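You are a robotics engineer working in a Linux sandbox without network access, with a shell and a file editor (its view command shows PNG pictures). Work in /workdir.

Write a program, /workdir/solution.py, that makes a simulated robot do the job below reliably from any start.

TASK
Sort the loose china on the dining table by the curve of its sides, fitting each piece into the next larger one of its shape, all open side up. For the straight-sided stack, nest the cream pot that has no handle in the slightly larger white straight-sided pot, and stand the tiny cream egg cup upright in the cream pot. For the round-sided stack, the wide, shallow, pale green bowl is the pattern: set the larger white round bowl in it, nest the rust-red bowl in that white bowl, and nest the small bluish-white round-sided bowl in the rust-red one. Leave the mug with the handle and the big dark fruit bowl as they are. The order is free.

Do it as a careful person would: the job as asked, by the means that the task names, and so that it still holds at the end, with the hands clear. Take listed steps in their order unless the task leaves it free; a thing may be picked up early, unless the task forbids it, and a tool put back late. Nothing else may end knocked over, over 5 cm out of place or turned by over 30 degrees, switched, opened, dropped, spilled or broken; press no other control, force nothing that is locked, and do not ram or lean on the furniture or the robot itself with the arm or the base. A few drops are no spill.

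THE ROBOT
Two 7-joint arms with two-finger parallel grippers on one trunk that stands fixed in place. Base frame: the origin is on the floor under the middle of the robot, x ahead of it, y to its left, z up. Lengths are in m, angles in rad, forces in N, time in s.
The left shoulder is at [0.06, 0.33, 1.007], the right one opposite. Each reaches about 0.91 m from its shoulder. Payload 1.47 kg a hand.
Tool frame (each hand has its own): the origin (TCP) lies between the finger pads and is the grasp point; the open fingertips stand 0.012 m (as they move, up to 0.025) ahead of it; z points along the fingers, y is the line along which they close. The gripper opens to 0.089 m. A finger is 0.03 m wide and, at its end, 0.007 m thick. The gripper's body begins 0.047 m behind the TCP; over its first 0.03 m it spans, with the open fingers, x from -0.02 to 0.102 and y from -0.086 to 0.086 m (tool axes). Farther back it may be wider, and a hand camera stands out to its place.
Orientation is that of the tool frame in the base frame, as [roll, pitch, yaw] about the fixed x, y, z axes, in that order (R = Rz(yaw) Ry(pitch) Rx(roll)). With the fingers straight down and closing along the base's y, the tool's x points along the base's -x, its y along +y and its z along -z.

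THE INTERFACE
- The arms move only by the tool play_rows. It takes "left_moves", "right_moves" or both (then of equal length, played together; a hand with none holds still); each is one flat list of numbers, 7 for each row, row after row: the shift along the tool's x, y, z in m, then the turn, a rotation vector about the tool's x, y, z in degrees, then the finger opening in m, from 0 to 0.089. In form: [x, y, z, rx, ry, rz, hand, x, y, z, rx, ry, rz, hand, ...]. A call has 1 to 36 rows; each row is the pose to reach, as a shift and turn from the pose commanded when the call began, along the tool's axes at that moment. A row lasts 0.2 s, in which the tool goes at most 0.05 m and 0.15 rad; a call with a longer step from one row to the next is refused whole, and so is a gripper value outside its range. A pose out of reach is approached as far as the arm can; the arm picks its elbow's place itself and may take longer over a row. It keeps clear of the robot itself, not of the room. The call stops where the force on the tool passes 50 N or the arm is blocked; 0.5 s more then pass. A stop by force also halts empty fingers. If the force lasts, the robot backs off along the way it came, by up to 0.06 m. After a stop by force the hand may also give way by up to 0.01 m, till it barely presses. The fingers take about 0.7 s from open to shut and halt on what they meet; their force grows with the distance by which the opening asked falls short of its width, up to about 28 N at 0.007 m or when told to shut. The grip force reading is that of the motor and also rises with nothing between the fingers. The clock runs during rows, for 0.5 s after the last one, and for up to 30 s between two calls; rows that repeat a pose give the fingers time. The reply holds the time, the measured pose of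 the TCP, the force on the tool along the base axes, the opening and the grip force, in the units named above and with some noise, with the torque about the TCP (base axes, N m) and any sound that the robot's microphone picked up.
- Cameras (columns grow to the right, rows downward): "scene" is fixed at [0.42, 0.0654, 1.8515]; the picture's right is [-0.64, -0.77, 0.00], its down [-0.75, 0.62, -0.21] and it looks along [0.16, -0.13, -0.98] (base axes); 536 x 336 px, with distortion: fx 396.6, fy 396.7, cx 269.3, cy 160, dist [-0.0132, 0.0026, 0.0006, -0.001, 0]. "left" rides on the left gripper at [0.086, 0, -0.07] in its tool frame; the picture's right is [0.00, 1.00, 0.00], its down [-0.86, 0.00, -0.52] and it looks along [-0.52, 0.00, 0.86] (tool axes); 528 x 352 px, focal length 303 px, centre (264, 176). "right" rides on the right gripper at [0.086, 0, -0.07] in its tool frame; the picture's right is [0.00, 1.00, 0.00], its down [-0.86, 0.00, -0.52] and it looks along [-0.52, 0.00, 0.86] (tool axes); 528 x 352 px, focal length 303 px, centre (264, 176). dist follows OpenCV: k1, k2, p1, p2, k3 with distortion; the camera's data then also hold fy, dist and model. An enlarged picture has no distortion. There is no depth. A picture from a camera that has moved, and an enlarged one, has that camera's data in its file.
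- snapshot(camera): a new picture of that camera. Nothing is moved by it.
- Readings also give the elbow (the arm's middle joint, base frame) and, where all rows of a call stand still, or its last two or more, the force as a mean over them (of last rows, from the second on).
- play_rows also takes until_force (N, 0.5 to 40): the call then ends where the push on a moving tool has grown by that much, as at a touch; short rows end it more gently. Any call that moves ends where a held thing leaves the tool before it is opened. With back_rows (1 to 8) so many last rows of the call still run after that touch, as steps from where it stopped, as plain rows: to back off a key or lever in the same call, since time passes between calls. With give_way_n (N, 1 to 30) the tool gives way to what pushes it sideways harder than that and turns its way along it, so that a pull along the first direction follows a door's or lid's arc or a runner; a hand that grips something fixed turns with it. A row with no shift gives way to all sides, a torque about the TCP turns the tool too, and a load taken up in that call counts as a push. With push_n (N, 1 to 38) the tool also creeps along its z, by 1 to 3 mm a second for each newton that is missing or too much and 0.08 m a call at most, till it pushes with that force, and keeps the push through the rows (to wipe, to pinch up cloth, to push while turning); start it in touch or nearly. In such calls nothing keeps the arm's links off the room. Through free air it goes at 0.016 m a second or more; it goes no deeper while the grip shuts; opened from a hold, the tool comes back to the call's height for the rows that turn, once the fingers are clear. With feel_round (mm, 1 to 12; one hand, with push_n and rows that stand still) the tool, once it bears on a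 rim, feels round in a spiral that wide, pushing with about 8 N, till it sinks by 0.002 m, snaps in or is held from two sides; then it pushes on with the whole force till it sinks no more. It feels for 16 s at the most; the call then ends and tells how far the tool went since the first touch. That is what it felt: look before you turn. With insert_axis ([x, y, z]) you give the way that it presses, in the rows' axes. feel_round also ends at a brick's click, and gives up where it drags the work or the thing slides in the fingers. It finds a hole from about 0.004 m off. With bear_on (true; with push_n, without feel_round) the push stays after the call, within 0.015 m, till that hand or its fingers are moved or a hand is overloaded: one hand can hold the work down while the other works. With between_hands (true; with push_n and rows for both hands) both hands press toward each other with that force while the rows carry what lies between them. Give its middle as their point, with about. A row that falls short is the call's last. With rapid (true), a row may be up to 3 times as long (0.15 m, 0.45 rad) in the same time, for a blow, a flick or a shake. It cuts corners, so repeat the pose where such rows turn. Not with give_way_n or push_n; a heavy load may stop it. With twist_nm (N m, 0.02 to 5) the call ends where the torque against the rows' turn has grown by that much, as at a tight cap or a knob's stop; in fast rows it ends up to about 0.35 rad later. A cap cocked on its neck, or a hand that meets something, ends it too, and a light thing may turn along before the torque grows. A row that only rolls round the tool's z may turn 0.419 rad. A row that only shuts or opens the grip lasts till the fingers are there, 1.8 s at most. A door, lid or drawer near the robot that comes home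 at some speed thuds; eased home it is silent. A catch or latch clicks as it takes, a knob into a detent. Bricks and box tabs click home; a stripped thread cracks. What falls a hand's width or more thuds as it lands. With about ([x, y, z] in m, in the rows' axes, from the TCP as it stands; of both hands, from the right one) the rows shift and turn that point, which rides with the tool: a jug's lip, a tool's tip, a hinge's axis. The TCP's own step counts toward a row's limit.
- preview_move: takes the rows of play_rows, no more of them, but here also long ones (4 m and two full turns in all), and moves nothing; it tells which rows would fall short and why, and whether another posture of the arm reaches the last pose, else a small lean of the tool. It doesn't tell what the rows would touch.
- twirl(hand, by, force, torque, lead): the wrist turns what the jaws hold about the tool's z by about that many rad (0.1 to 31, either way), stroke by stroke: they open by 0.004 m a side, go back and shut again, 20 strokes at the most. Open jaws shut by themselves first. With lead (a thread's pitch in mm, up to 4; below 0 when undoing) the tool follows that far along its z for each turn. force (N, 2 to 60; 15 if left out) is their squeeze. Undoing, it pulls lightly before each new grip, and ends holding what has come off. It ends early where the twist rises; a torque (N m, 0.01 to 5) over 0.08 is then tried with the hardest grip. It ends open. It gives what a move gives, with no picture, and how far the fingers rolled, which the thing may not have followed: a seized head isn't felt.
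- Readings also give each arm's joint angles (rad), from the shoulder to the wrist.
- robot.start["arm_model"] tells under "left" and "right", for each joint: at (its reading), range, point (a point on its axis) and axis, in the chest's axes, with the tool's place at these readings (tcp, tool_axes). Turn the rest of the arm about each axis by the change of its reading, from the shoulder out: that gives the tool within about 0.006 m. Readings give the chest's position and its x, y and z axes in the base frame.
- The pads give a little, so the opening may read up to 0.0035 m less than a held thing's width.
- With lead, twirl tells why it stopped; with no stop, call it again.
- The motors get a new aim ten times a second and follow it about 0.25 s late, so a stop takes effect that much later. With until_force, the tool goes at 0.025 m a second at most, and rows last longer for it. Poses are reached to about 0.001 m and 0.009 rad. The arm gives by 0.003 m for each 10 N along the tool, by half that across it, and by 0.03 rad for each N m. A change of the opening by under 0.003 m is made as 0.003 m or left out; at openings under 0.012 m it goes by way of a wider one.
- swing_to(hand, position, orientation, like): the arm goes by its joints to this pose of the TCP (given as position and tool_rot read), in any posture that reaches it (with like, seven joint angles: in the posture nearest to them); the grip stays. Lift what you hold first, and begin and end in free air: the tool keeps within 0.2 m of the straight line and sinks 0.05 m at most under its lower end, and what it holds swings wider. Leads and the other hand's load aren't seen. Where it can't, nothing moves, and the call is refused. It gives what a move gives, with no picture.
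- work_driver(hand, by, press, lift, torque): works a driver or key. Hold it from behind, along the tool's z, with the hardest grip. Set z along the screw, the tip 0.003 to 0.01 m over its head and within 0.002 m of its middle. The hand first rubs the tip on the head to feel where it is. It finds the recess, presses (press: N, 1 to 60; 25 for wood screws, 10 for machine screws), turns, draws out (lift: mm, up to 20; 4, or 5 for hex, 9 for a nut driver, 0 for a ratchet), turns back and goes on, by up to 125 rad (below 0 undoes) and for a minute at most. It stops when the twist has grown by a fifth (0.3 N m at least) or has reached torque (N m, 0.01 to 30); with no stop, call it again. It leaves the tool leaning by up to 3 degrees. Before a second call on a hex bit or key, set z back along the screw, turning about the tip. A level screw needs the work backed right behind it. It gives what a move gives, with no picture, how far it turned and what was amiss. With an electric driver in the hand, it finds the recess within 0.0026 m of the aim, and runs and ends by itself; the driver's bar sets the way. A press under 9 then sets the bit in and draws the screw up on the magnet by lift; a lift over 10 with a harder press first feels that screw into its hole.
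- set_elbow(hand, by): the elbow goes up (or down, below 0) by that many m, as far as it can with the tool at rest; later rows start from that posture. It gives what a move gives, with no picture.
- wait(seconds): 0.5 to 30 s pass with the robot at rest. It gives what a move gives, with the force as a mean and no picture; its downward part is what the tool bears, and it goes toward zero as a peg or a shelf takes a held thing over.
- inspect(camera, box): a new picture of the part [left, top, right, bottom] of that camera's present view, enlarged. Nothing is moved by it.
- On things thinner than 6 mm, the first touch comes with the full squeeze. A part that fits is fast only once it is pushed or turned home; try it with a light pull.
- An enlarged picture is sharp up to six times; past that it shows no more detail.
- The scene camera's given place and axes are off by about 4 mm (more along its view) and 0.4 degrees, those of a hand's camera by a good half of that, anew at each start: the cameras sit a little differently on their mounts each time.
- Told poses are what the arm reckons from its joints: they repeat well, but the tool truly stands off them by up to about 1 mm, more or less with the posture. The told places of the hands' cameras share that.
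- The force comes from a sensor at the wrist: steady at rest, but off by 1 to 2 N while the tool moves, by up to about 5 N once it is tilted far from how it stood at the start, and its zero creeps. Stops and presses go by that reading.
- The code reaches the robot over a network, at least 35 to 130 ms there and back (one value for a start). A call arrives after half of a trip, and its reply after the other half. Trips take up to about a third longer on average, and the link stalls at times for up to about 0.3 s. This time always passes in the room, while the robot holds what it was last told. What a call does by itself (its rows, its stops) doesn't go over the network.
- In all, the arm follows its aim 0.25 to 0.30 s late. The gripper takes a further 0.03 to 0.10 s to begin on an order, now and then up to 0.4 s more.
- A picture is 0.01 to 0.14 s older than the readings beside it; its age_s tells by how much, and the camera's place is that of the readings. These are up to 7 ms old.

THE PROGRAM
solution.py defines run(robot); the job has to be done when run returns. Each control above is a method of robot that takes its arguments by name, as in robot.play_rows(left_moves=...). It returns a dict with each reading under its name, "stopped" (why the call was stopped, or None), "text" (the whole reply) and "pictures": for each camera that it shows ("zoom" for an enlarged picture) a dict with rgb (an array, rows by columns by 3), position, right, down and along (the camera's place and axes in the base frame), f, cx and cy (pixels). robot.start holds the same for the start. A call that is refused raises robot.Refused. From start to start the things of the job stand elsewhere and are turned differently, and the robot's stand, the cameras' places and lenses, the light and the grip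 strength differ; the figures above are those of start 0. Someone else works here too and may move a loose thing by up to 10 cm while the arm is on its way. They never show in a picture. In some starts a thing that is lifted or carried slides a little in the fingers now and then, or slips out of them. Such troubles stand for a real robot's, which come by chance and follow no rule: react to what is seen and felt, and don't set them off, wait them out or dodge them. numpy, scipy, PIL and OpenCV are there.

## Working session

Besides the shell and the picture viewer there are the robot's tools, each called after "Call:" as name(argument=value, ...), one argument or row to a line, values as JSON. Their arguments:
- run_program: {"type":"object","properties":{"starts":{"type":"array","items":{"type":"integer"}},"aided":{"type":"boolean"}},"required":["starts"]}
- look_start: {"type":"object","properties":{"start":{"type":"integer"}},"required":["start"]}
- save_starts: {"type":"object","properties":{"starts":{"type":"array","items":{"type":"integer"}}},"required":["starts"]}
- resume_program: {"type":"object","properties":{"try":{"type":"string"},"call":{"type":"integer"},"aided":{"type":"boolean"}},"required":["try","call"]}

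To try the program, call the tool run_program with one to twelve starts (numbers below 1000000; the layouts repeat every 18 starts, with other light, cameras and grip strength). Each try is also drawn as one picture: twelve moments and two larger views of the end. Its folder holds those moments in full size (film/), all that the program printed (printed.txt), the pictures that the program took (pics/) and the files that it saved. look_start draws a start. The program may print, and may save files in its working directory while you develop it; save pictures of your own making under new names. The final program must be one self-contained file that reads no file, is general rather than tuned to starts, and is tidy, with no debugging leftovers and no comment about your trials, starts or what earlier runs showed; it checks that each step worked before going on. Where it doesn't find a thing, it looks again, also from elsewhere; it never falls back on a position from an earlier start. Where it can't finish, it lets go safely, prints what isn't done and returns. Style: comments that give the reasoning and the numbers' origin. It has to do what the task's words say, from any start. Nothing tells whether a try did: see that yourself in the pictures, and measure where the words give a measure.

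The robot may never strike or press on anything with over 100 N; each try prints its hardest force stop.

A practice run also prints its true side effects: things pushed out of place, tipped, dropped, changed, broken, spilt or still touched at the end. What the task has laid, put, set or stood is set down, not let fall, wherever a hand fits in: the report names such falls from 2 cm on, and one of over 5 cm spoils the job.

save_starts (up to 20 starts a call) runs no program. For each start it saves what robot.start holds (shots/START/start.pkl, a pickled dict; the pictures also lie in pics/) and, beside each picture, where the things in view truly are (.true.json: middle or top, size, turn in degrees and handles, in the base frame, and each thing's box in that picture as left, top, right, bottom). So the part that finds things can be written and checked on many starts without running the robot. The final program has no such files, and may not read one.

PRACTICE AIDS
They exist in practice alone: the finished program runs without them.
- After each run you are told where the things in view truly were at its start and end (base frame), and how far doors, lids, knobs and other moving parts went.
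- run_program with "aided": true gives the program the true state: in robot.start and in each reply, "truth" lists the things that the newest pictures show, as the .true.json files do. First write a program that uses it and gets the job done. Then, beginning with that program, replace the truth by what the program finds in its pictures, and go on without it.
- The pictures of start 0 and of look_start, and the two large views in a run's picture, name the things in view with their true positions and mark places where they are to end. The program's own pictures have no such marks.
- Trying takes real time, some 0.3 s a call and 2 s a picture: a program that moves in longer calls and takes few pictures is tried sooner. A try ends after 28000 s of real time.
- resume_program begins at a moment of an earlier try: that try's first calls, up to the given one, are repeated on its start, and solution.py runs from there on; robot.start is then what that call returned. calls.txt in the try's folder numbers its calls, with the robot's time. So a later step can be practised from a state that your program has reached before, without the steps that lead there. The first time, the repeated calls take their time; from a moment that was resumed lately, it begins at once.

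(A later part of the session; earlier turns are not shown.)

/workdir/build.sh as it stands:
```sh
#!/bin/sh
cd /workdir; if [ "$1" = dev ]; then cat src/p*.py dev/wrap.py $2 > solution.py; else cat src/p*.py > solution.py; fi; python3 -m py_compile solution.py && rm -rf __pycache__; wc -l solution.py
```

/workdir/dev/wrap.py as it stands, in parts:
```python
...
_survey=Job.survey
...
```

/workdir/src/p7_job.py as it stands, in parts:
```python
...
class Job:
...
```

Call:
run_program(
  starts=[48,40],
  aided=true,
)

```text
start 48: the program ran to its end; ended at 349 s after 238 calls; force stops 0; side effects: none; picture: runs/022_start48/film.png
truly, at the start (base frame, m): sugar pot middle [0.611, -0.113, 0.788], turned 107.0 degrees; sugar basin1 top [0.794, -0.13, 0.765], turned -2.0 degrees; egg cup middle [0.706, -0.024, 0.784], turned 139.0 degrees; counter sugar top [0.611, -0.113, 0.765], turned 107.0 degrees; cereal bowl middle [0.68, -0.28, 0.788], turned 90.0 degrees; pasta bowl4 top [0.86, 0.06, 0.767], turned 90.0 degrees; soup bowl middle [0.617, 0.106, 0.791], turned -168.0 degrees; cereal bowl4 top [0.68, -0.28, 0.767], turned 90.0 degrees; dessert dish middle [0.886, -0.345, 0.783], turned -97.0 degrees; soup bowl3 top [0.617, 0.106, 0.767], turned -168.0 degrees; napkin middle [0.729, -0.498, 0.761], its own corners [[0.868, -0.635, 0.761], [0.858, -0.36, 0.762], [0.591, -0.361, 0.766], [0.591, -0.639, 0.761]], 99% lying open
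truly, at the end (base frame, m): sugar pot middle [0.789, -0.13, 0.793], turned 61.0 degrees; sugar basin1 top [0.79, -0.134, 0.765], turned -3.0 degrees; egg cup middle [0.791, -0.132, 0.794], turned 145.0 degrees; counter sugar top [0.789, -0.13, 0.77], turned 61.0 degrees; cereal bowl middle [0.858, 0.056, 0.795], turned 120.0 degrees; pasta bowl4 top [0.86, 0.06, 0.767], turned 90.0 degrees; soup bowl middle [0.857, 0.055, 0.805], turned -78.0 degrees; cereal bowl4 top [0.858, 0.056, 0.774], turned 120.0 degrees; dessert dish middle [0.86, 0.059, 0.804], turned -34.0 degrees; soup bowl3 top [0.857, 0.055, 0.781], turned -78.0 degrees; napkin middle [0.729, -0.498, 0.761], its own corners [[0.868, -0.635, 0.761], [0.858, -0.36, 0.762], [0.591, -0.361, 0.766], [0.591, -0.639, 0.761]], 99% lying open
truly, parts that move: right dining table drawer slides from 0 (shut) to 605 (open) mm: 0 at the start, 0 to 0 on the way, 0 at the end; left dining table drawer slides from 0 (shut) to 605 (open) mm: 0 at the start, 0 to 0 on the way, 0 at the end
 [0.86  0.058 0.829] moved [ 0.5 -0.   2.2] tilt 0.7 score 0.75 seen 1.00 err [-0.2 -0.9  2.2] true tilt 0
   #236 t345.3 play_ r 17r p[0.7574, -0.1499, 0.9542] F[0.3, 0.3, -0.8] q[-0.2, 0.9, 0.9, 1.1, -0.8, 1.2, 1.9] op 0.0887 0.0 
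     fit #237 egg cup at [ 0.792 -0.134  0.821] moved [1.1 1.1 1.2] tilt 0.1 score 0.78 seen 1.00 err [ 1.  -2.   2.8] true tilt 0
     fit #237 cream pot at [ 0.79  -0.131  0.821] moved [-2.2  3.4  0.9] tilt 0.1 score 0.72 seen 1.00 err [ 0.8 -0.6  0.4] true tilt 0
     fit #237 white pot at [ 0.791 -0.135  0.821] moved [ 1.1 -4.2  0.8] tilt 0.2 score 0.66 seen 1.00 err [ 0.9 -0.7  0.8] true tilt 0
   #238 t349.0 swing r 0r p[0.3793, -0.5802, 1.03] F[-0.4, 0.1, 0.0] q[-2.3, 0.9, 2.1, 2.1, -0.7, 1.6, 0.6] op 0.0887 0.1 
robot t 349.0 calls 238 cpu 37 real 929

start 40: the program ran to its end; ended at 306 s after 234 calls; force stops 0; side effects: none; picture: runs/022_start40/film.png
truly, at the start (base frame, m): sugar pot middle [0.587, 0.036, 0.788], turned -4.0 degrees; sugar basin1 top [0.738, 0.031, 0.765], turned -105.0 degrees; egg cup middle [0.612, 0.176, 0.784], turned 151.0 degrees; counter sugar top [0.587, 0.036, 0.765], turned -4.0 degrees; cereal bowl middle [0.572, -0.111, 0.788], turned -4.0 degrees; pasta bowl4 top [0.81, 0.21, 0.767], turned 90.0 degrees; soup bowl middle [0.578, 0.312, 0.791], turned 99.0 degrees; cereal bowl4 top [0.572, -0.111, 0.767], turned -4.0 degrees; dessert dish middle [0.851, -0.243, 0.783], turned 9.0 degrees; soup bowl3 top [0.578, 0.312, 0.767], turned 99.0 degrees; sugar basin middle [0.738, 0.031, 0.79], turned -105.0 degrees; napkin middle [0.679, -0.348, 0.761], its own corners [[0.818, -0.485, 0.761], [0.808, -0.21, 0.762], [0.541, -0.211, 0.766], [0.541, -0.489, 0.761]], 99% lying open
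truly, at the end (base frame, m): sugar pot middle [0.736, 0.032, 0.793], turned 57.0 degrees; egg cup middle [0.739, 0.034, 0.794], turned 118.0 degrees; counter sugar top [0.736, 0.032, 0.77], turned 57.0 degrees; cereal bowl middle [0.803, 0.212, 0.795], turned 32.0 degrees; pasta bowl4 top [0.81, 0.21, 0.767], turned 90.0 degrees; soup bowl middle [0.802, 0.213, 0.805], turned 174.0 degrees; cereal bowl4 top [0.803, 0.212, 0.774], turned 32.0 degrees; dessert dish middle [0.808, 0.215, 0.804], turned 178.0 degrees; soup bowl3 top [0.802, 0.213, 0.781], turned 174.0 degrees; napkin middle [0.697, 0.552, 0.761], its own corners [[0.867, 0.42, 0.762], [0.833, 0.7, 0.764], [0.547, 0.674, 0.761], [0.58, 0.396, 0.761]], 100% lying open
truly, parts that move: right dining table drawer slides from 0 (shut) to 605 (open) mm: 0 at the start, 0 to 0 on the way, 0 at the end
ite bowl at [0.808 0.217 0.827] moved [ 1.7  1.9 -0.3] tilt 0.8 score 0.78 seen 1.00 err [-0.2  1.6 -0.3] true tilt 0
   #232 t301.3 play_ l 18r p[0.7075, 0.0586, 0.9528] F[-0.1, 1.0, -0.5] q[-0.1, 0.8, 0.8, 1.2, -0.6, 1.1, 1.9] op 0.0888 0.1 
     fit #233 egg cup at [0.74  0.036 0.819] moved [-0.3 -0.6  1.1] tilt 0.4 score 0.77 seen 1.00 err [0.6 2.2 1.3] true tilt 0
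     fit #233 cream pot at [0.737 0.033 0.821] moved [-2.9 -3.1  1. ] tilt 0.2 score 0.76 seen 1.00 err [0.7 1.2 0.5] true tilt 0
     fit #233 white pot at [0.737 0.033 0.82 ] moved [ 0.7  0.1 -0.1] tilt 0.2 score 0.67 seen 1.00 err [ 0.4  1.5 -0.1] true tilt 0
   #234 t305.6 swing l 0r p[0.3804, 0.5804, 1.0301] F[-0.1, 0.1, 0.1] q[-2.3, 0.9, 2.1, 2.1, -0.7, 1.6, 0.7] op 0.0888 0.1 
robot t 305.6 calls 234 cpu 34 real 823
```

```bash
cd /workdir/dev; python3 summ.py 022; grep -hE 'PLAN|FAR|^The|preview' ../runs/022_*/printed.txt | cut -c1-170; grep -v SURVEY ../runs/022_start48/printed.txt | grep -A16 'small bluish-white bowl in\|small bluish-white bowl down' | cut -c1-190 | head -24
```

```text
022_start40 | sma r fall0 | cre l fall11 | egg l fall0 | whi l fall-1 | rus l fall5 | sma r fall0 | sma l fall1
    end tilts [0, 0, 0, 0, 0, 0, 0] low 
022_start48 | sma r fall0 | cre r fall5 | egg r fall0 | whi l fall-1 | rus l fall5 | sma r fall-5 tilt5>0 | sma r fall3
    end tilts [0, 0, 0, 0, 0, 0, 0] low 
     Setback: the small bluish-white bowl does not go down into its place.
  PLAN right side 1 slant 35 pick 6 put 61 cost 6.1
  FAR done
   preview left hand would fall short: row 11, 12, 13 (row 11: joint 7 at its end (1 is at the shoulder); short by 0.009 m and 1.187 rad; another posture of the arm reach
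The left arm sets the cream pot in the white pot.
  PLAN left side 1 slant 0 pick -9 put 56 cost 1.9
The left arm sets the egg cup in the cream pot.
  PLAN left side -1 slant 10 pick -25 put -63 cost 2.8
   preview left hand would fall short: row 5, 6, 7, 8 (row 5: joint 7 at its end (1 is at the shoulder); short by 0.022 m and 1.484 rad; another posture of the arm reache
The left arm sets the white bowl in the pale green bowl.
  PLAN left side 1 slant 0 pick 9 put 41 cost 1.1
The left arm sets the rust-red bowl in the white bowl.
  PLAN left side 1 slant 0 pick -2 put 71 cost 0.6
The right arm sets the small bluish-white bowl down for the other arm.
  PLAN right side -1 slant 35 pick -39 put 66 cost 5.8
The left arm sets the small bluish-white bowl in the rust-red bowl.
  PLAN left side -1 slant 0 pick -85 put -79 cost 0.4
  PLAN right side 1 slant 40 pick 9 put 54 cost 8.5
  FAR done
The right arm sets the cream pot in the white pot.
  PLAN right side -1 slant 15 pick 21 put -25 cost 2.2
The right arm sets the egg cup in the cream pot.
  PLAN right side 1 slant 15 pick 35 put 45 cost 2.6
The left arm sets the white bowl in the pale green bowl.
  PLAN left side 1 slant 30 pick 16 put 51 cost 5.0
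The left arm sets the rust-red bowl in the white bowl.
  PLAN left side 1 slant 25 pick -62 put 31 cost 3.9
The right arm sets the small bluish-white bowl in the rust-red bowl.
  PLAN right side 1 slant 45 pick 54 put 76 cost 9.6
The right arm sets the small bluish-white bowl in the rust-red bowl.
  PLAN right side -1 slant 45 pick -45 put -24 cost 9.7
The right arm sets the small bluish-white bowl in the rust-red bowl.
  PLAN right side 1 slant 45 pick 54 put 76 cost 9.6
   #176 t244.8 play_ r 19r p[0.885, -0.2142, 0.8946] F[-0.1, -0.1, -0.1] q[-0.5, 1.4, 1.3, 1.0, -1.4, 0.6, -0.3] op 0.0245 0.1 | [0.948, -0.262, 0.783] tilt 0 z [0.76, 0.806] 
     fit #177 small bluish-white bowl at [ 0.947 -0.262  0.807] moved [-0.   0.9  0.3] tilt 1.0 score 0.61 seen 0.78 err [-0.5  0.   0.8] true tilt 0
   #178 t246.9 play_ r 2r p[0.8939, -0.2249, 0.8459] F[-0.1, 0.2, -0.3] q[-0.4, 1.5, 1.3, 0.9, -1.4, 0.5, -0.3] op 0.0245 0.1 | [0.948, -0.262, 0.783] tilt 0 z [0.76, 0.806] 
     fit #179 small bluish-white bowl at [ 0.948 -0.262  0.806] moved [ 1.  -0.7 -0.6] tilt 0.8 score 0.59 seen 0.86 err [ 0.5 -0.6  0.2] true tilt 0
   #180 t247.9 play_ r 1r p[0.8971, -0.2274, 0.836] F[-0.2, 0.1, 0.1] q[-0.4, 1.5, 1.3, 0.9, -1.4, 0.5, -0.4] op 0.0245 0.1 | [0.948, -0.262, 0.783] tilt 0 z [0.76, 0.806] 
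   #181 t249.8 play_ r 6r p[0.9001, -0.2313, 0.8152] F[-0.1, 0.2, -0.2] q[-0.4, 1.6, 1.3, 0.8, -1.4, 0.5, -0.4] op 0.0245 0.0 | [0.948, -0.262, 0.783] tilt 0 z [0.76, 0.806] 
   #182 t250.8 play_ r 1r p[0.9, -0.2316, 0.8155] F[-0.8, 0.5, -0.1] q[-0.4, 1.6, 1.2, 0.8, -1.4, 0.5, -0.4] op 0.0071 20.7 | [0.943, -0.267, 0.786] tilt 7 z [0.756, 0.815] 
   #183 t251.9 play_ r 2r p[0.9003, -0.2322, 0.8333] F[-0.2, 0.3, -1.7] q[-0.4, 1.5, 1.3, 0.9, -1.3, 0.5, -0.4] op 0.0071 21.1 | [0.943, -0.267, 0.802] tilt 6 z [0.771, 0.832] 
     fit #184 small bluish-white bowl at [ 0.948 -0.271  0.822] moved [-0.1 -8.1 -1.7] tilt 3.6 score 0.63 seen 0.61 err [ 5.6 -2.5 -2.8] true tilt 6
   #185 t256.9 play_ r 20r p[0.8011, 0.0854, 0.9135] F[0.0, -0.3, -2.0] q[0.0, 1.4, 1.3, 0.9, -1.4, 0.7, -0.3] op 0.0071 21.3 | [0.854, 0.065, 0.884] tilt 5 z [0.855, 0.912] 
     fit #186 small bluish-white bowl at [0.86  0.064 0.905] moved [ 0.1 -0.2  0.1] tilt 1.2 score 0.58 seen 0.61 err [ 6.6 -1.6 -2.5] true tilt 5
     fit #186 rust-red bowl at [0.857 0.064 0.835] moved [-1.9 -0.2 -0.1] tilt 0.2 score 0.70 seen 0.26 err [-2.9  1.4 -0.6] true tilt 0
   #187 t258.1 play_ r 1r p[0.8025, 0.0851, 0.9132] F[-0.2, 0.2, -2.1] q[0.0, 1.4, 1.3, 0.8, -1.4, 0.7, -0.3] op 0.0071 21.2 | [0.855, 0.065, 0.884] tilt 4 z [0.855, 0.912] 
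   #188 t262.1 play_ r 21r p[0.8036, 0.0846, 0.8539] F[0.5, 0.4, -0.6] q[0.0, 1.5, 1.2, 0.8, -1.4, 0.6, -0.3] op 0.0056 19.9 | [0.858, 0.064, 0.821] tilt 4 z [0.792, 0.849] stopped in row 17
   #189 t267.2 play_ r 22r p[0.9017, -0.2197, 0.8353] F[0.0, 0.0, -1.9] q[-0.3, 1.5, 1.1, 0.8, -1.3, 0.5, -0.2] op 0.0056 20.3 | [0.944, -0.259, 0.802] tilt 4 z [0.774, 0.83] 
--
The right arm sets the small bluish-white bowl in the rust-red bowl.
  PLAN right side -1 slant 45 pick -45 put -24 cost 9.7
   #209 t304.5 play_ r 17r p[0.8932, -0.3119, 0.8982] F[0.0, 0.4, -0.3] q[-0.4, 1.2, 0.9, 1.0, -1.6, 0.7, 1.5] op 0.024 0.0 | [0.947, -0.26, 0.783] tilt 0 z [0.76, 0.806] 
     fit #210 small bluish-white bowl at [ 0.948 -0.261  0.808] moved [ 1.5 -2.1  1.5] tilt 0.6 score 0.62 seen 0.79 err [ 1.3 -0.5  1.7] true tilt 0
   #211 t305.8 play_ r 2r p[0.9022, -0.3066, 0.8461] F[0.1, 0.0, -0.2] q[-0.3, 1.3, 0.8, 0.9, -1.6, 0.7, 1.5] op 0.024 0.1 | [0.947, -0.26, 0.783] tilt 0 z [0.76, 0.806] 
     fit #212 small bluish-white bowl at [ 0.948 -0.26   0.807] moved [-0.5  0.5 -0.5] tilt 0.5 score 0.56 seen 0.88 err [ 0.7 -0.1  1.2] true tilt 0
```

```bash
cd /workdir; for s in 14 15 16 17; do echo == $s; grep -E 'DROP|Setback|Not done' runs/016_start$s/printed.txt | cut -c1-170 | head -5; done; cat dev/drop.py
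```

```text
== 14
  DROP cream pot at 0.018 of 0.090
  DROPPED {'name': 'sugar pot', 'centre': [0.803, -0.162, 0.818], 'size': [0.08, 0.076, 0.055], 'yaw': 14.0, 'tilt': 53, 'foot_top_z': [0.768, 0.868]}
Setback: forced drop.
Setback: no arm can bring the cream pot to its place.
Setback: no arm can bring the cream pot to its place.
== 15
  DROP cream pot at 0.074 of 0.090
  DROPPED {'name': 'sugar pot', 'centre': [0.716, -0.018, 0.788], 'size': [0.08, 0.076, 0.055], 'yaw': -124.0, 'tilt': 0, 'foot_top_z': [0.76, 0.815]}
Setback: forced drop.
  DROP egg cup at 0.057 of 0.064
  DROPPED {'name': 'egg cup', 'centre': [0.661, 0.061, 0.784], 'size': [0.048, 0.046, 0.048], 'yaw': -121.0, 'tilt': 180, 'foot_top_z': [0.76, 0.808]}
== 16
  DROP cream pot at 0.054 of 0.090
  DROPPED {'name': 'sugar pot', 'centre': [0.681, -0.061, 0.796], 'size': [0.08, 0.076, 0.055], 'yaw': -90.0, 'tilt': 85, 'foot_top_z': [0.74, 0.852]}
Setback: forced drop.
Setback: the cream pot is not to be seen.
Setback: the cream pot is not to be seen.
== 17
  DROP cream pot at 0.050 of 0.090
  DROPPED {'name': 'sugar pot', 'centre': [0.603, -0.115, 0.799], 'size': [0.08, 0.076, 0.055], 'yaw': 69.0, 'tilt': 164, 'foot_top_z': [0.759, 0.838]}
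Setback: forced drop.
Setback: the cream pot is not to be seen.
Setback: the cream pot is not to be seen.

# ======== dev: forced drops near the host
_carry=Job.carry; _dropped={}; _rng=np.random.default_rng()
def _carry2(self,arm,goal,heading):
    k=goal.kind; stack=[s for s in STACKS if k in s][0]; host=stack[stack.index(k)-1]
    if goal.foot[2]<TABLE+0.003 or _dropped.get(k,0)>=_NDROP: return _carry(self,arm,goal,heading)
    piece=arm.pose.carrying(self.held)
    d=_rng.uniform(0.1,0.9)*(host.radius+k.radius)
    if apart(piece.centre,goal.centre)<d+0.01: return _carry(self,arm,goal,heading)
    _dropped[k]=_dropped.get(k,0)+1
    way=route(piece,goal,self.table)
    poses=carry_poses(self.held,way,arm.pose.heading,heading,0.022)
    n=[i for i,p in enumerate(poses) if apart(p.carrying(self.held).centre,goal.centre)>d][-1]
    arm.go(arm.line(poses[0],0.02,self.held.centre)+poses[1:n+1])
    print(f"  DROP {k.name} at {apart(arm.pose.carrying(self.held).centre,goal.centre):.3f} of {host.radius+k.radius:.3f}")
    arm.grip(0.02); arm.grip(0.02); arm.grip(0)
    print("  DROPPED",_true(k))
    raise Trouble("forced drop")
Job.carry=_carry2
_NDROP=1
```

```bash
cd /workdir; grep -B2 -A4 'DROPPED' runs/016_start16/printed.txt | cut -c1-120 | head -8; cat > dev/shim.py <<'E'

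_call_limit=5000
def _survey2(self):
    if _S['t']>4000: raise RuntimeError('dev limit')
    return _survey(self)
Job.survey=_survey2
_run3=run
class _R:
    def __init__(s,r,st): s._r=r; s.start=st
    def __getattr__(s,n): return getattr(s._r,n)
def run(robot):
    r=robot.play_rows(left_moves=[0,0,0,0,0,0,.089]*6,right_moves=[0,0,0,0,0,0,.089]*6)
    P={h:robot.snapshot(camera=h)['pictures'][h] for h in('left','right')}
    _run3(_R(robot,{**r,'pictures':P}))
E
./build.sh dev dev/shim.py
```

```text
   #30 t36.8 play_ r 1r p[0.7133, -0.1045, 0.9089] F[-0.1, 0.1, -0.2] q[-0.2, 0.9, 0.9, 1.2, -0.7, 1.2, 1.3] op 0.0198 0
   #31 t37.8 play_ r 1r p[0.7133, -0.1045, 0.9089] F[0.0, 0.1, -0.2] q[-0.2, 0.9, 0.9, 1.2, -0.7, 1.2, 1.3] op 0.0 22.7 
  DROPPED {'name': 'sugar pot', 'centre': [0.681, -0.061, 0.796], 'size': [0.08, 0.076, 0.055], 'yaw': -90.0, 'tilt': 85
Setback: forced drop.
   #32 t38.8 play_ r 1r p[0.7133, -0.1045, 0.9089] F[-0.1, 0.1, -0.1] q[-0.2, 0.9, 0.9, 1.2, -0.7, 1.2, 1.3] op 0.024 0.
   #33 t42.0 swing r 0r p[0.3799, -0.5803, 1.0304] F[0.1, 0.0, 0.0] q[-2.3, 0.9, 2.1, 2.1, -0.7, 1.6, 0.7] op 0.024 0.1 
     SURVEYfit #35 white pot at [ 0.789 -0.094  0.821] moved [-2.5 -1.7  1.5] tilt 0.7 score 0.68 seen 1.00 err [ 0.2 -1
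--
1307 solution.py
```

Call:
resume_program(
  try="016_start16",
  call=33,
  aided=true,
)

```text
start 16: the program ran to its end; ended at 689 s after 493 calls; force stops 0; side effects: counter sugar tipped; picture: runs/023_start16/film.png
truly, at the start (base frame, m): sugar pot middle [0.562, -0.013, 0.788], turned -75.0 degrees; sugar basin1 top [0.787, -0.092, 0.765], turned 116.0 degrees; egg cup middle [0.549, 0.088, 0.784], turned 134.0 degrees; counter sugar top [0.562, -0.013, 0.765], turned -75.0 degrees; cereal bowl middle [0.63, -0.23, 0.788], turned 90.0 degrees; pasta bowl4 top [0.81, 0.11, 0.767], turned 90.0 degrees; soup bowl middle [0.61, 0.21, 0.791], turned 90.0 degrees; cereal bowl4 top [0.63, -0.23, 0.767], turned 90.0 degrees; dessert dish middle [0.816, -0.287, 0.783], turned -12.0 degrees; soup bowl3 top [0.61, 0.21, 0.767], turned 90.0 degrees
truly, at the end (base frame, m): sugar pot middle [0.708, -0.002, 0.796], turned -126.0 degrees; sugar basin1 top [0.789, -0.093, 0.765], turned 116.0 degrees; egg cup middle [0.549, 0.088, 0.784], turned 134.0 degrees; counter sugar top [0.725, -0.016, 0.794], turned -126.0 degrees; cereal bowl middle [0.801, 0.113, 0.795], turned 97.0 degrees; pasta bowl4 top [0.81, 0.11, 0.767], turned 90.0 degrees; soup bowl middle [0.801, 0.113, 0.805], turned 9.0 degrees; cereal bowl4 top [0.801, 0.113, 0.774], turned 97.0 degrees; dessert dish middle [0.797, 0.111, 0.804], turned -28.0 degrees; soup bowl3 top [0.801, 0.113, 0.781], turned 9.0 degrees; napkin middle [0.679, -0.448, 0.761], its own corners [[0.818, -0.585, 0.761], [0.808, -0.31, 0.762], [0.541, -0.311, 0.766], [0.541, -0.589, 0.761]], 99% lying open; napkin middle [0.697, 0.452, 0.761], its own corners [[0.867, 0.32, 0.762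], [0.833, 0.6, 0.764], [0.547, 0.574, 0.761], [0.58, 0.296, 0.761]], 100% lying open
truly, parts that move: right dining table drawer slides from 0 (shut) to 605 (open) mm: 0 at the start, 0 to 0 on the way, 0 at the end
2. ] true tilt 0
   #485 t676.3 play_ r 13r p[0.8151, -0.511, 0.9372] F[0.6, -0.7, 0.5] q[-0.8, 1.1, 1.1, 1.1, -1.1, 0.9, 1.2] op 0.089 0.1 
     fit #486 cream pot at [ 0.88  -0.494  0.817] moved [-0.8 26.3  1.7] tilt 0.9 score 0.39 seen 1.00 err [ 172.3 -492.    -6.2] true tilt 85
   #488 t680.9 play_ r 14r p[0.8189, -0.4975, 0.9394] F[0.4, -0.5, 0.6] q[-0.8, 1.1, 1.2, 1.1, -1.2, 1.0, -0.3] op 0.089 0.1 
     SEARCH #489 cream pot at [ 0.881 -0.52   0.816] moved [0. 0. 0.] tilt 0.7 score 0.00 err [ 173.1 -518.3   -7.9] true tilt 85 cpu 6
Setback: the cream pot is not to be seen.
   #490 t689.1 swing r 0r p[0.3799, -0.58, 1.0301] F[0.7, -0.5, 0.3] q[-2.2, 0.9, 2.1, 2.1, -0.8, 1.6, 0.7] op 0.089 0.0 
Not done in the white pot: cream pot, egg cup.
robot t 689.1 calls 490 cpu 188 real 2107
```

```bash
cd /workdir; ./build.sh; awk 'length>100{print FILENAME":"FNR": "length}' solution.py; grep -nE 'truth|open\(|pickle|dev logging|_S\[' solution.py; diff /tmp/solution_020.py solution.py; sed -n '/^# -* the job/,$p' solution.py
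```

```text
1228 solution.py
846,847c846,847
<             # A slant leaves less of the pads on the wall, but a leaning piece may need it.
<             for slant in range(0, 36 if piece.stands else 56, 5):
---
>             # A slant leaves less of the pads on the wall, but a far or leaning piece needs it.
>             for slant in range(0, 56, 5):
940a941
> TOURS = 3           # of the whole table for one piece; after these it does not stand open side up
963a965
>         self.tours = Counter()  # how often each piece has been sought all over the table
1015a1018,1020
>         self.tours[kind] += 1
>         if self.tours[kind] > TOURS:
>             return
# ---------------------------------------------------------------------------- the job

FOUND = 0.36        # a rim that is there scores 0.45 to 0.8, wood grain and shadows under 0.3
SURE = 0.5          # a fit that has caught only part of a rim scores less than this
TOUCH = 3           # N; just over what the force reading wanders while the tool moves
ROUNDS = 8          # attempts at one piece; going by way of the other arm takes two
TOURS = 3           # of the whole table for one piece; after these it does not stand open side up
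# Seen from 0.36 m, these places cover the part of the table that the arms reach.
LOOKOUTS = np.array([(x, y, TABLE) for y in (0.12, -0.12, 0.36, -0.36) for x in (0.62, 0.82)])


def refit(view, guess, sideways, lengthways=0.002, tilt=1.0):
    """The piece as a hand's camera shows it near the guess; a poor match widens the search."""
    fits = [fit_rim(view, guess, sideways, lengthways, tilt)]
    if fits[0][1] < SURE:
        fits.append(fit_rim(view, guess, 2 * sideways, 2 * lengthways, 2 * tilt))
    piece, score, _ = max(fits, key=lambda fit: fit[1])
    if score < FOUND:
        raise Trouble(f"the {guess.kind.name} is not where it was")
    return piece


class Job:
    def __init__(self, robot):
        self.robot = robot
        self.arms = [Arm(robot, "left"), Arm(robot, "right")]
        self.placed = {stack: 1 for stack in STACKS}    # how many of its pieces are in place
        self.table = Table()
        self.held = None        # the gripped piece, in the tool frame
        self.failed = []        # grips that have gone wrong
        self.tours = Counter()  # how often each piece has been sought all over the table

    def use(self, arm):
        """Gets the other arm out of this one's way."""
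        for other in self.arms:
            if other is not arm:
                other.park()
        return arm

    def clear(self):
        """Frees the hands, wherever an attempt has left them, and takes them off the table."""
        for arm in self.arms:
            if arm.holds():
                arm.feel(arm.pose.shifted((TABLE + TIP - arm.pose.position[2]) * UP), TOUCH)
            if arm.asked == 0:
                arm.grip(PINCH_OPENING)
            rise = TABLE + 0.15 - arm.pose.position[2]      # the swing may sink by 0.05 m
            if rise > 0.01:     # a little toward the shoulder, as the arm may be at full stretch
                back = -0.3 * level(arm.bearing(arm.pose.position))
                arm.withdraw(arm.pose.shifted(rise * (UP + back)))
        self.use(None)

    # ---- looking

    def open_rims(self):
        """The pieces that nothing covers, with the heights of their rims."""
        pieces = []
        for stack, count in self.placed.items():
            pieces.append(nested(stack[count - 1], (0, 0)))
            pieces.extend(standing(kind, (0, 0)) for kind in stack[count:])
        return {piece.kind: piece.centre[2] for piece in pieces}

    def survey(self):
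        self.clear()
        picture = self.robot.snapshot(camera="scene")["pictures"]["scene"]
        view = View(picture, self.table.survey and self.table.survey.view.origin)
        self.table.take(Survey(self.robot, "scene", view, self.open_rims(), self.table.pieces))

    def look_at(self, point, distance=0.23, unlike=None):
        """Points the nearer hand's camera there, `unlike` an earlier view. Returns that arm."""
        for arm in sorted(self.arms, key=lambda arm: apart(arm.shoulder, point)):
            poses = [pose for pose in look_poses(arm, point, distance)
                     if unlike is None or apart(pose.place(arm.mount), unlike.origin) > 0.09]
            for pose in poses[:4]:
                if self.use(arm).can_pass([pose]):
                    arm.move(pose, WIDE)
                    return arm
        raise Trouble("a place to look at is out of reach")

    def sightings(self, kind):
        """Where a piece may be: where it was last seen, then wherever the hands' cameras see it."""
        if kind in self.table.pieces:
            yield self.table.pieces[kind]
        self.tours[kind] += 1
        if self.tours[kind] > TOURS:
            return
        print(f"Looking for the {kind.name} from elsewhere.")
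        for point in LOOKOUTS:
            arm = self.look_at(point, 0.36)
            seen = Survey(self.robot, arm.name, arm.look(), self.open_rims(), {}).pieces
            if kind in seen:
                yield seen[kind]

    def look_for(self, guess, unlike=None):
        """A near view of a piece, without the other china but for what it is to stand in."""
        view = self.look_at(guess.centre, unlike=unlike).look()
        for other in self.table.others(guess.kind):
            if other.kind not in HOSTS[guess.kind]:
                view.hide(other.hull())
        return view

    def locate(self, kind, loose):
        """Finds a piece and measures it from near by. Returns it with that picture."""
        others = self.table.others(kind)
        for guess in self.sightings(kind):
            view = self.look_for(guess)
            piece, score, _ = fit_rim(view, guess, 0.01, 0.002, 1)
            if score < SURE or loose and piece.touches(others):
                piece, score = search_rim([view, self.look_for(guess, view)], guess, others)
            if score > SURE:
                self.table.note(piece)
                return piece, view
        raise Trouble(f"the {kind.name} is not to be seen")

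    def check_stack(self, stack):
        """Measures a stack from its top piece outward. Returns that piece."""
        top, view = self.locate(stack[self.placed[stack] - 1], loose=False)
        piece = top
        for kind in reversed(HOSTS[top.kind]):
            view.hide(piece.rim())
            play = kind.radius - piece.kind.radius
            host, score, _ = fit_rim(view, nested(kind, piece.centre), 0.001 + play / 2, 0.001, 0.5)
            if score < FOUND or not piece.sits_in(nested(kind, host.centre)):
                self.placed[stack] -= 1
                raise Trouble(f"the {piece.kind.name} is not in its place")
            piece = nested(kind, host.centre)
            self.table.note(piece)
        return nested(top.kind, top.centre)

    # ---- one piece

    def pick(self, plan, piece):
        """Pinches the piece, which is measured twice on the way in case it has been moved."""
        arm, pinch = plan.arm, plan.pinch
        near = piece.kind.depth + 0.018     # the fingertips stand that far over the rim
        for standoff, sideways in ((STANDOFF, 0.004), (near, 0.002)):
            arm.move(pinch.backed(pose_for(pinch.held, piece, plan.pick), standoff), PINCH_OPENING)
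            piece = refit(arm.look(), piece, sideways)
        pose = pose_for(pinch.held, piece, plan.pick)
        arm.move(pinch.backed(pose, near - 0.008))
        if arm.feel(pose, TOUCH + 2):       # a finger that only brushes the wall may go on
            raise Trouble(f"a finger met something at the {piece.kind.name}")
        arm.grip(0)
        if not arm.holds():
            raise Trouble(f"the fingers missed the {piece.kind.name}")
        return piece

    def check_hold(self, plan):
        """Measures how the piece sits in the fingers. Returns the picture."""
        arm, kind = plan.arm, plan.pinch.kind
        if not arm.holds():
            raise Trouble(f"the {kind.name} slipped out of the fingers")
        view = arm.look()
        fits = [fit_rim(view, arm.pose.carrying(self.held), 0.003, 0.004, 4)]
        if fits[0][1] < SURE:
            centres, axes = plan.pinch.slid(arm.pose)
            best = np.argmax(view.rim_score(kind, centres, axes, 36)[0])
            fits.append(fit_rim(view, Piece(kind, centres[best], axes[best]), 0.002, 0.002, 2))
        piece, score, _ = max(fits, key=lambda fit: fit[1])
        if score < FOUND:
            raise Trouble(f"the {kind.name} has shifted in the fingers")
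        self.held = arm.pose.holding(piece)
        return view

    def carry(self, arm, goal, heading):
        """Takes the held piece, level, to above its goal."""
        piece = arm.pose.carrying(self.held)
        way = route(piece, goal, self.table)
        if piece.tilt > 9:      # its foot swings out as it is levelled, so it is lifted clear first
            arm.move(arm.pose.shifted(way[0] - piece.centre), step=0.01)
        poses = carry_poses(self.held, way, arm.pose.heading, heading, 0.022)
        arm.go(arm.line(poses[0], 0.02, self.held.centre) + poses[1:])

    def lower(self, arm, goal, heading):
        """Lowers the held piece till it touches. Returns how far that is above its goal."""
        seat = pose_for(self.held, goal, heading)
        arm.move(seat.shifted((arm.pose.carrying(self.held).centre[2] - goal.centre[2]) * UP))
        arm.feel(seat.shifted(-0.006 * UP), TOUCH)      # past it by twice the height's error
        return arm.pose.position[2] - seat.position[2]

    def let_go(self, plan, goal):
        """Opens the fingers just enough and draws them back."""
        arm = plan.arm
        self.table.pieces[goal.kind] = goal
        arm.grip(arm.reading("opening") + 0.009)    # the pads' give takes up to 3.5 mm of it
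        arm.withdraw(plan.pinch.backed(arm.pose))

    def put(self, plan, goal, host):
        arm, kind = plan.arm, goal.kind
        view = self.check_hold(plan)
        if host:
            view.hide(arm.pose.carrying(self.held).hull())
            goal = upright(refit(view, host, 0.002, 0.001, 0.5), host.centre[2]).seat(kind)
            inward = unit((goal.centre - pose_for(self.held, goal, plan.put).position) * [1, 1, 0])
            goal = goal.shifted(kind.aside * inward)
        gap = self.lower(arm, goal, plan.put)
        if not arm.holds():
            raise Trouble(f"the {kind.name} slipped out of the fingers")
        # Where no finger fits between the two walls, the outer one lands on the host's rim.
        if gap > kind.depth + 0.004:
            raise Trouble(f"the {kind.name} does not go down into its place")
        self.let_go(plan, goal)

    def transfer(self, plan, piece, goal, host):
        """Brings a piece to its goal or, if that fails, back to where it stood."""
        arm, kind = plan.arm, piece.kind
        piece = self.pick(plan, piece)
        self.held = arm.pose.holding(piece)
        try:
            # A short lift first: the piece has to come along by at least half of it.
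            arm.move(arm.pose.shifted(0.018 * UP), step=0.01)
            self.check_hold(plan)
            if arm.pose.carrying(self.held).foot[2] < piece.foot[2] + 0.009:
                raise Trouble(f"the {kind.name} slides in the fingers")
            self.carry(arm, goal, plan.put)
            self.put(plan, goal, host)
        except (Trouble, self.robot.Refused):
            if arm.holds() and piece.stands:
                self.carry(arm, piece, plan.pick)
                self.lower(arm, piece, plan.pick)
                self.let_go(plan, piece)
            else:
                self.table.pieces[kind] = standing(kind, arm.pose.carrying(self.held).centre)
            raise

    def choose(self, options, piece, goal):
        """The best of the plans that the arm's joints can carry out, rather not one that failed."""
        way = route(piece, goal, self.table)
        options = sorted(options, key=lambda plan: plan.cost + self.failed.count(plan.grip))
        for plan in options[:8]:
            pinch = plan.pinch
            pick, put = pose_for(pinch.held, piece, plan.pick), pose_for(pinch.held, goal, plan.put)
            carry = carry_poses(pinch.held, way, plan.pick, plan.put, 0.06)
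            stations = [pinch.backed(pick), pick, *carry, put, pinch.backed(put)]
            if self.use(plan.arm).can_pass(stations):
                return plan
        raise Trouble(f"no arm can bring the {piece.kind.name} to its place")

    def bring(self, piece, host):
        """Sets a piece in its host and returns True or, if no arm reaches both well, sets it
        down between the two arms."""
        kind, goal = piece.kind, host.seat(piece.kind)
        options = plans(self.arms, piece, goal, self.table)
        cost = options[0].cost if options else np.inf
        if cost > 3:        # near the arm's limits; a second grip counts as a cost of 2
            relayed, spot, first_legs = relay(self.arms, piece, goal, self.table)
            if relayed + 2 < cost:
                goal, host, options = spot, None, first_legs
        plan = self.choose(options, piece, goal)
        print(f"The {plan.arm.name} arm sets the {kind.name} "
              + (f"in the {host.kind.name}." if host else "down for the other arm."))
        try:
            self.transfer(plan, piece, goal, host)
        except Trouble:
            self.failed.append(plan.grip)
            raise
        return host is not None

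    # ---- the whole

    def build(self, stack):
        """Works at a stack till a look shows it complete. Returns whether it is.

        Each round checks what the last one has set in, and takes it off the count if it is amiss.
        """
        rounds = Counter()
        while rounds[self.placed[stack]] < ROUNDS:
            rounds[self.placed[stack]] += 1
            try:
                self.survey()
                if self.placed[stack] == len(stack):
                    self.check_stack(stack)
                    return True
                piece, _ = self.locate(stack[self.placed[stack]], loose=True)
                host = self.check_stack(stack)
                if piece.sits_in(host) or self.bring(piece, host):
                    self.placed[stack] += 1
            except (Trouble, self.robot.Refused) as trouble:
                print(f"Setback: {trouble}.")
        return False


def run(robot):
    job = Job(robot)
    # The first stack is checked again at the end, as it has stood unwatched.
    done = {stack: job.build(stack) for stack in STACKS + STACKS[:1]}
    try:
        job.clear()
    except (Trouble, robot.Refused) as trouble:
        print(f"The hands are not drawn right back: {trouble}.")
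    for stack in STACKS:
        if not done[stack]:
            left = ", ".join(kind.name for kind in stack[job.placed[stack]:]) or "the last check"
            print(f"Not done in the {stack[0].name}: {left}.")
```

```bash
cd /workdir && ./build.sh && wc -l solution.py && md5sum solution.py && grep -n -i "truth\|open(\|pickle" solution.py | head
```

```text
1228 solution.py
1228 solution.py
df0469b36f885fa70c62eba669a3ca1d  solution.py
```

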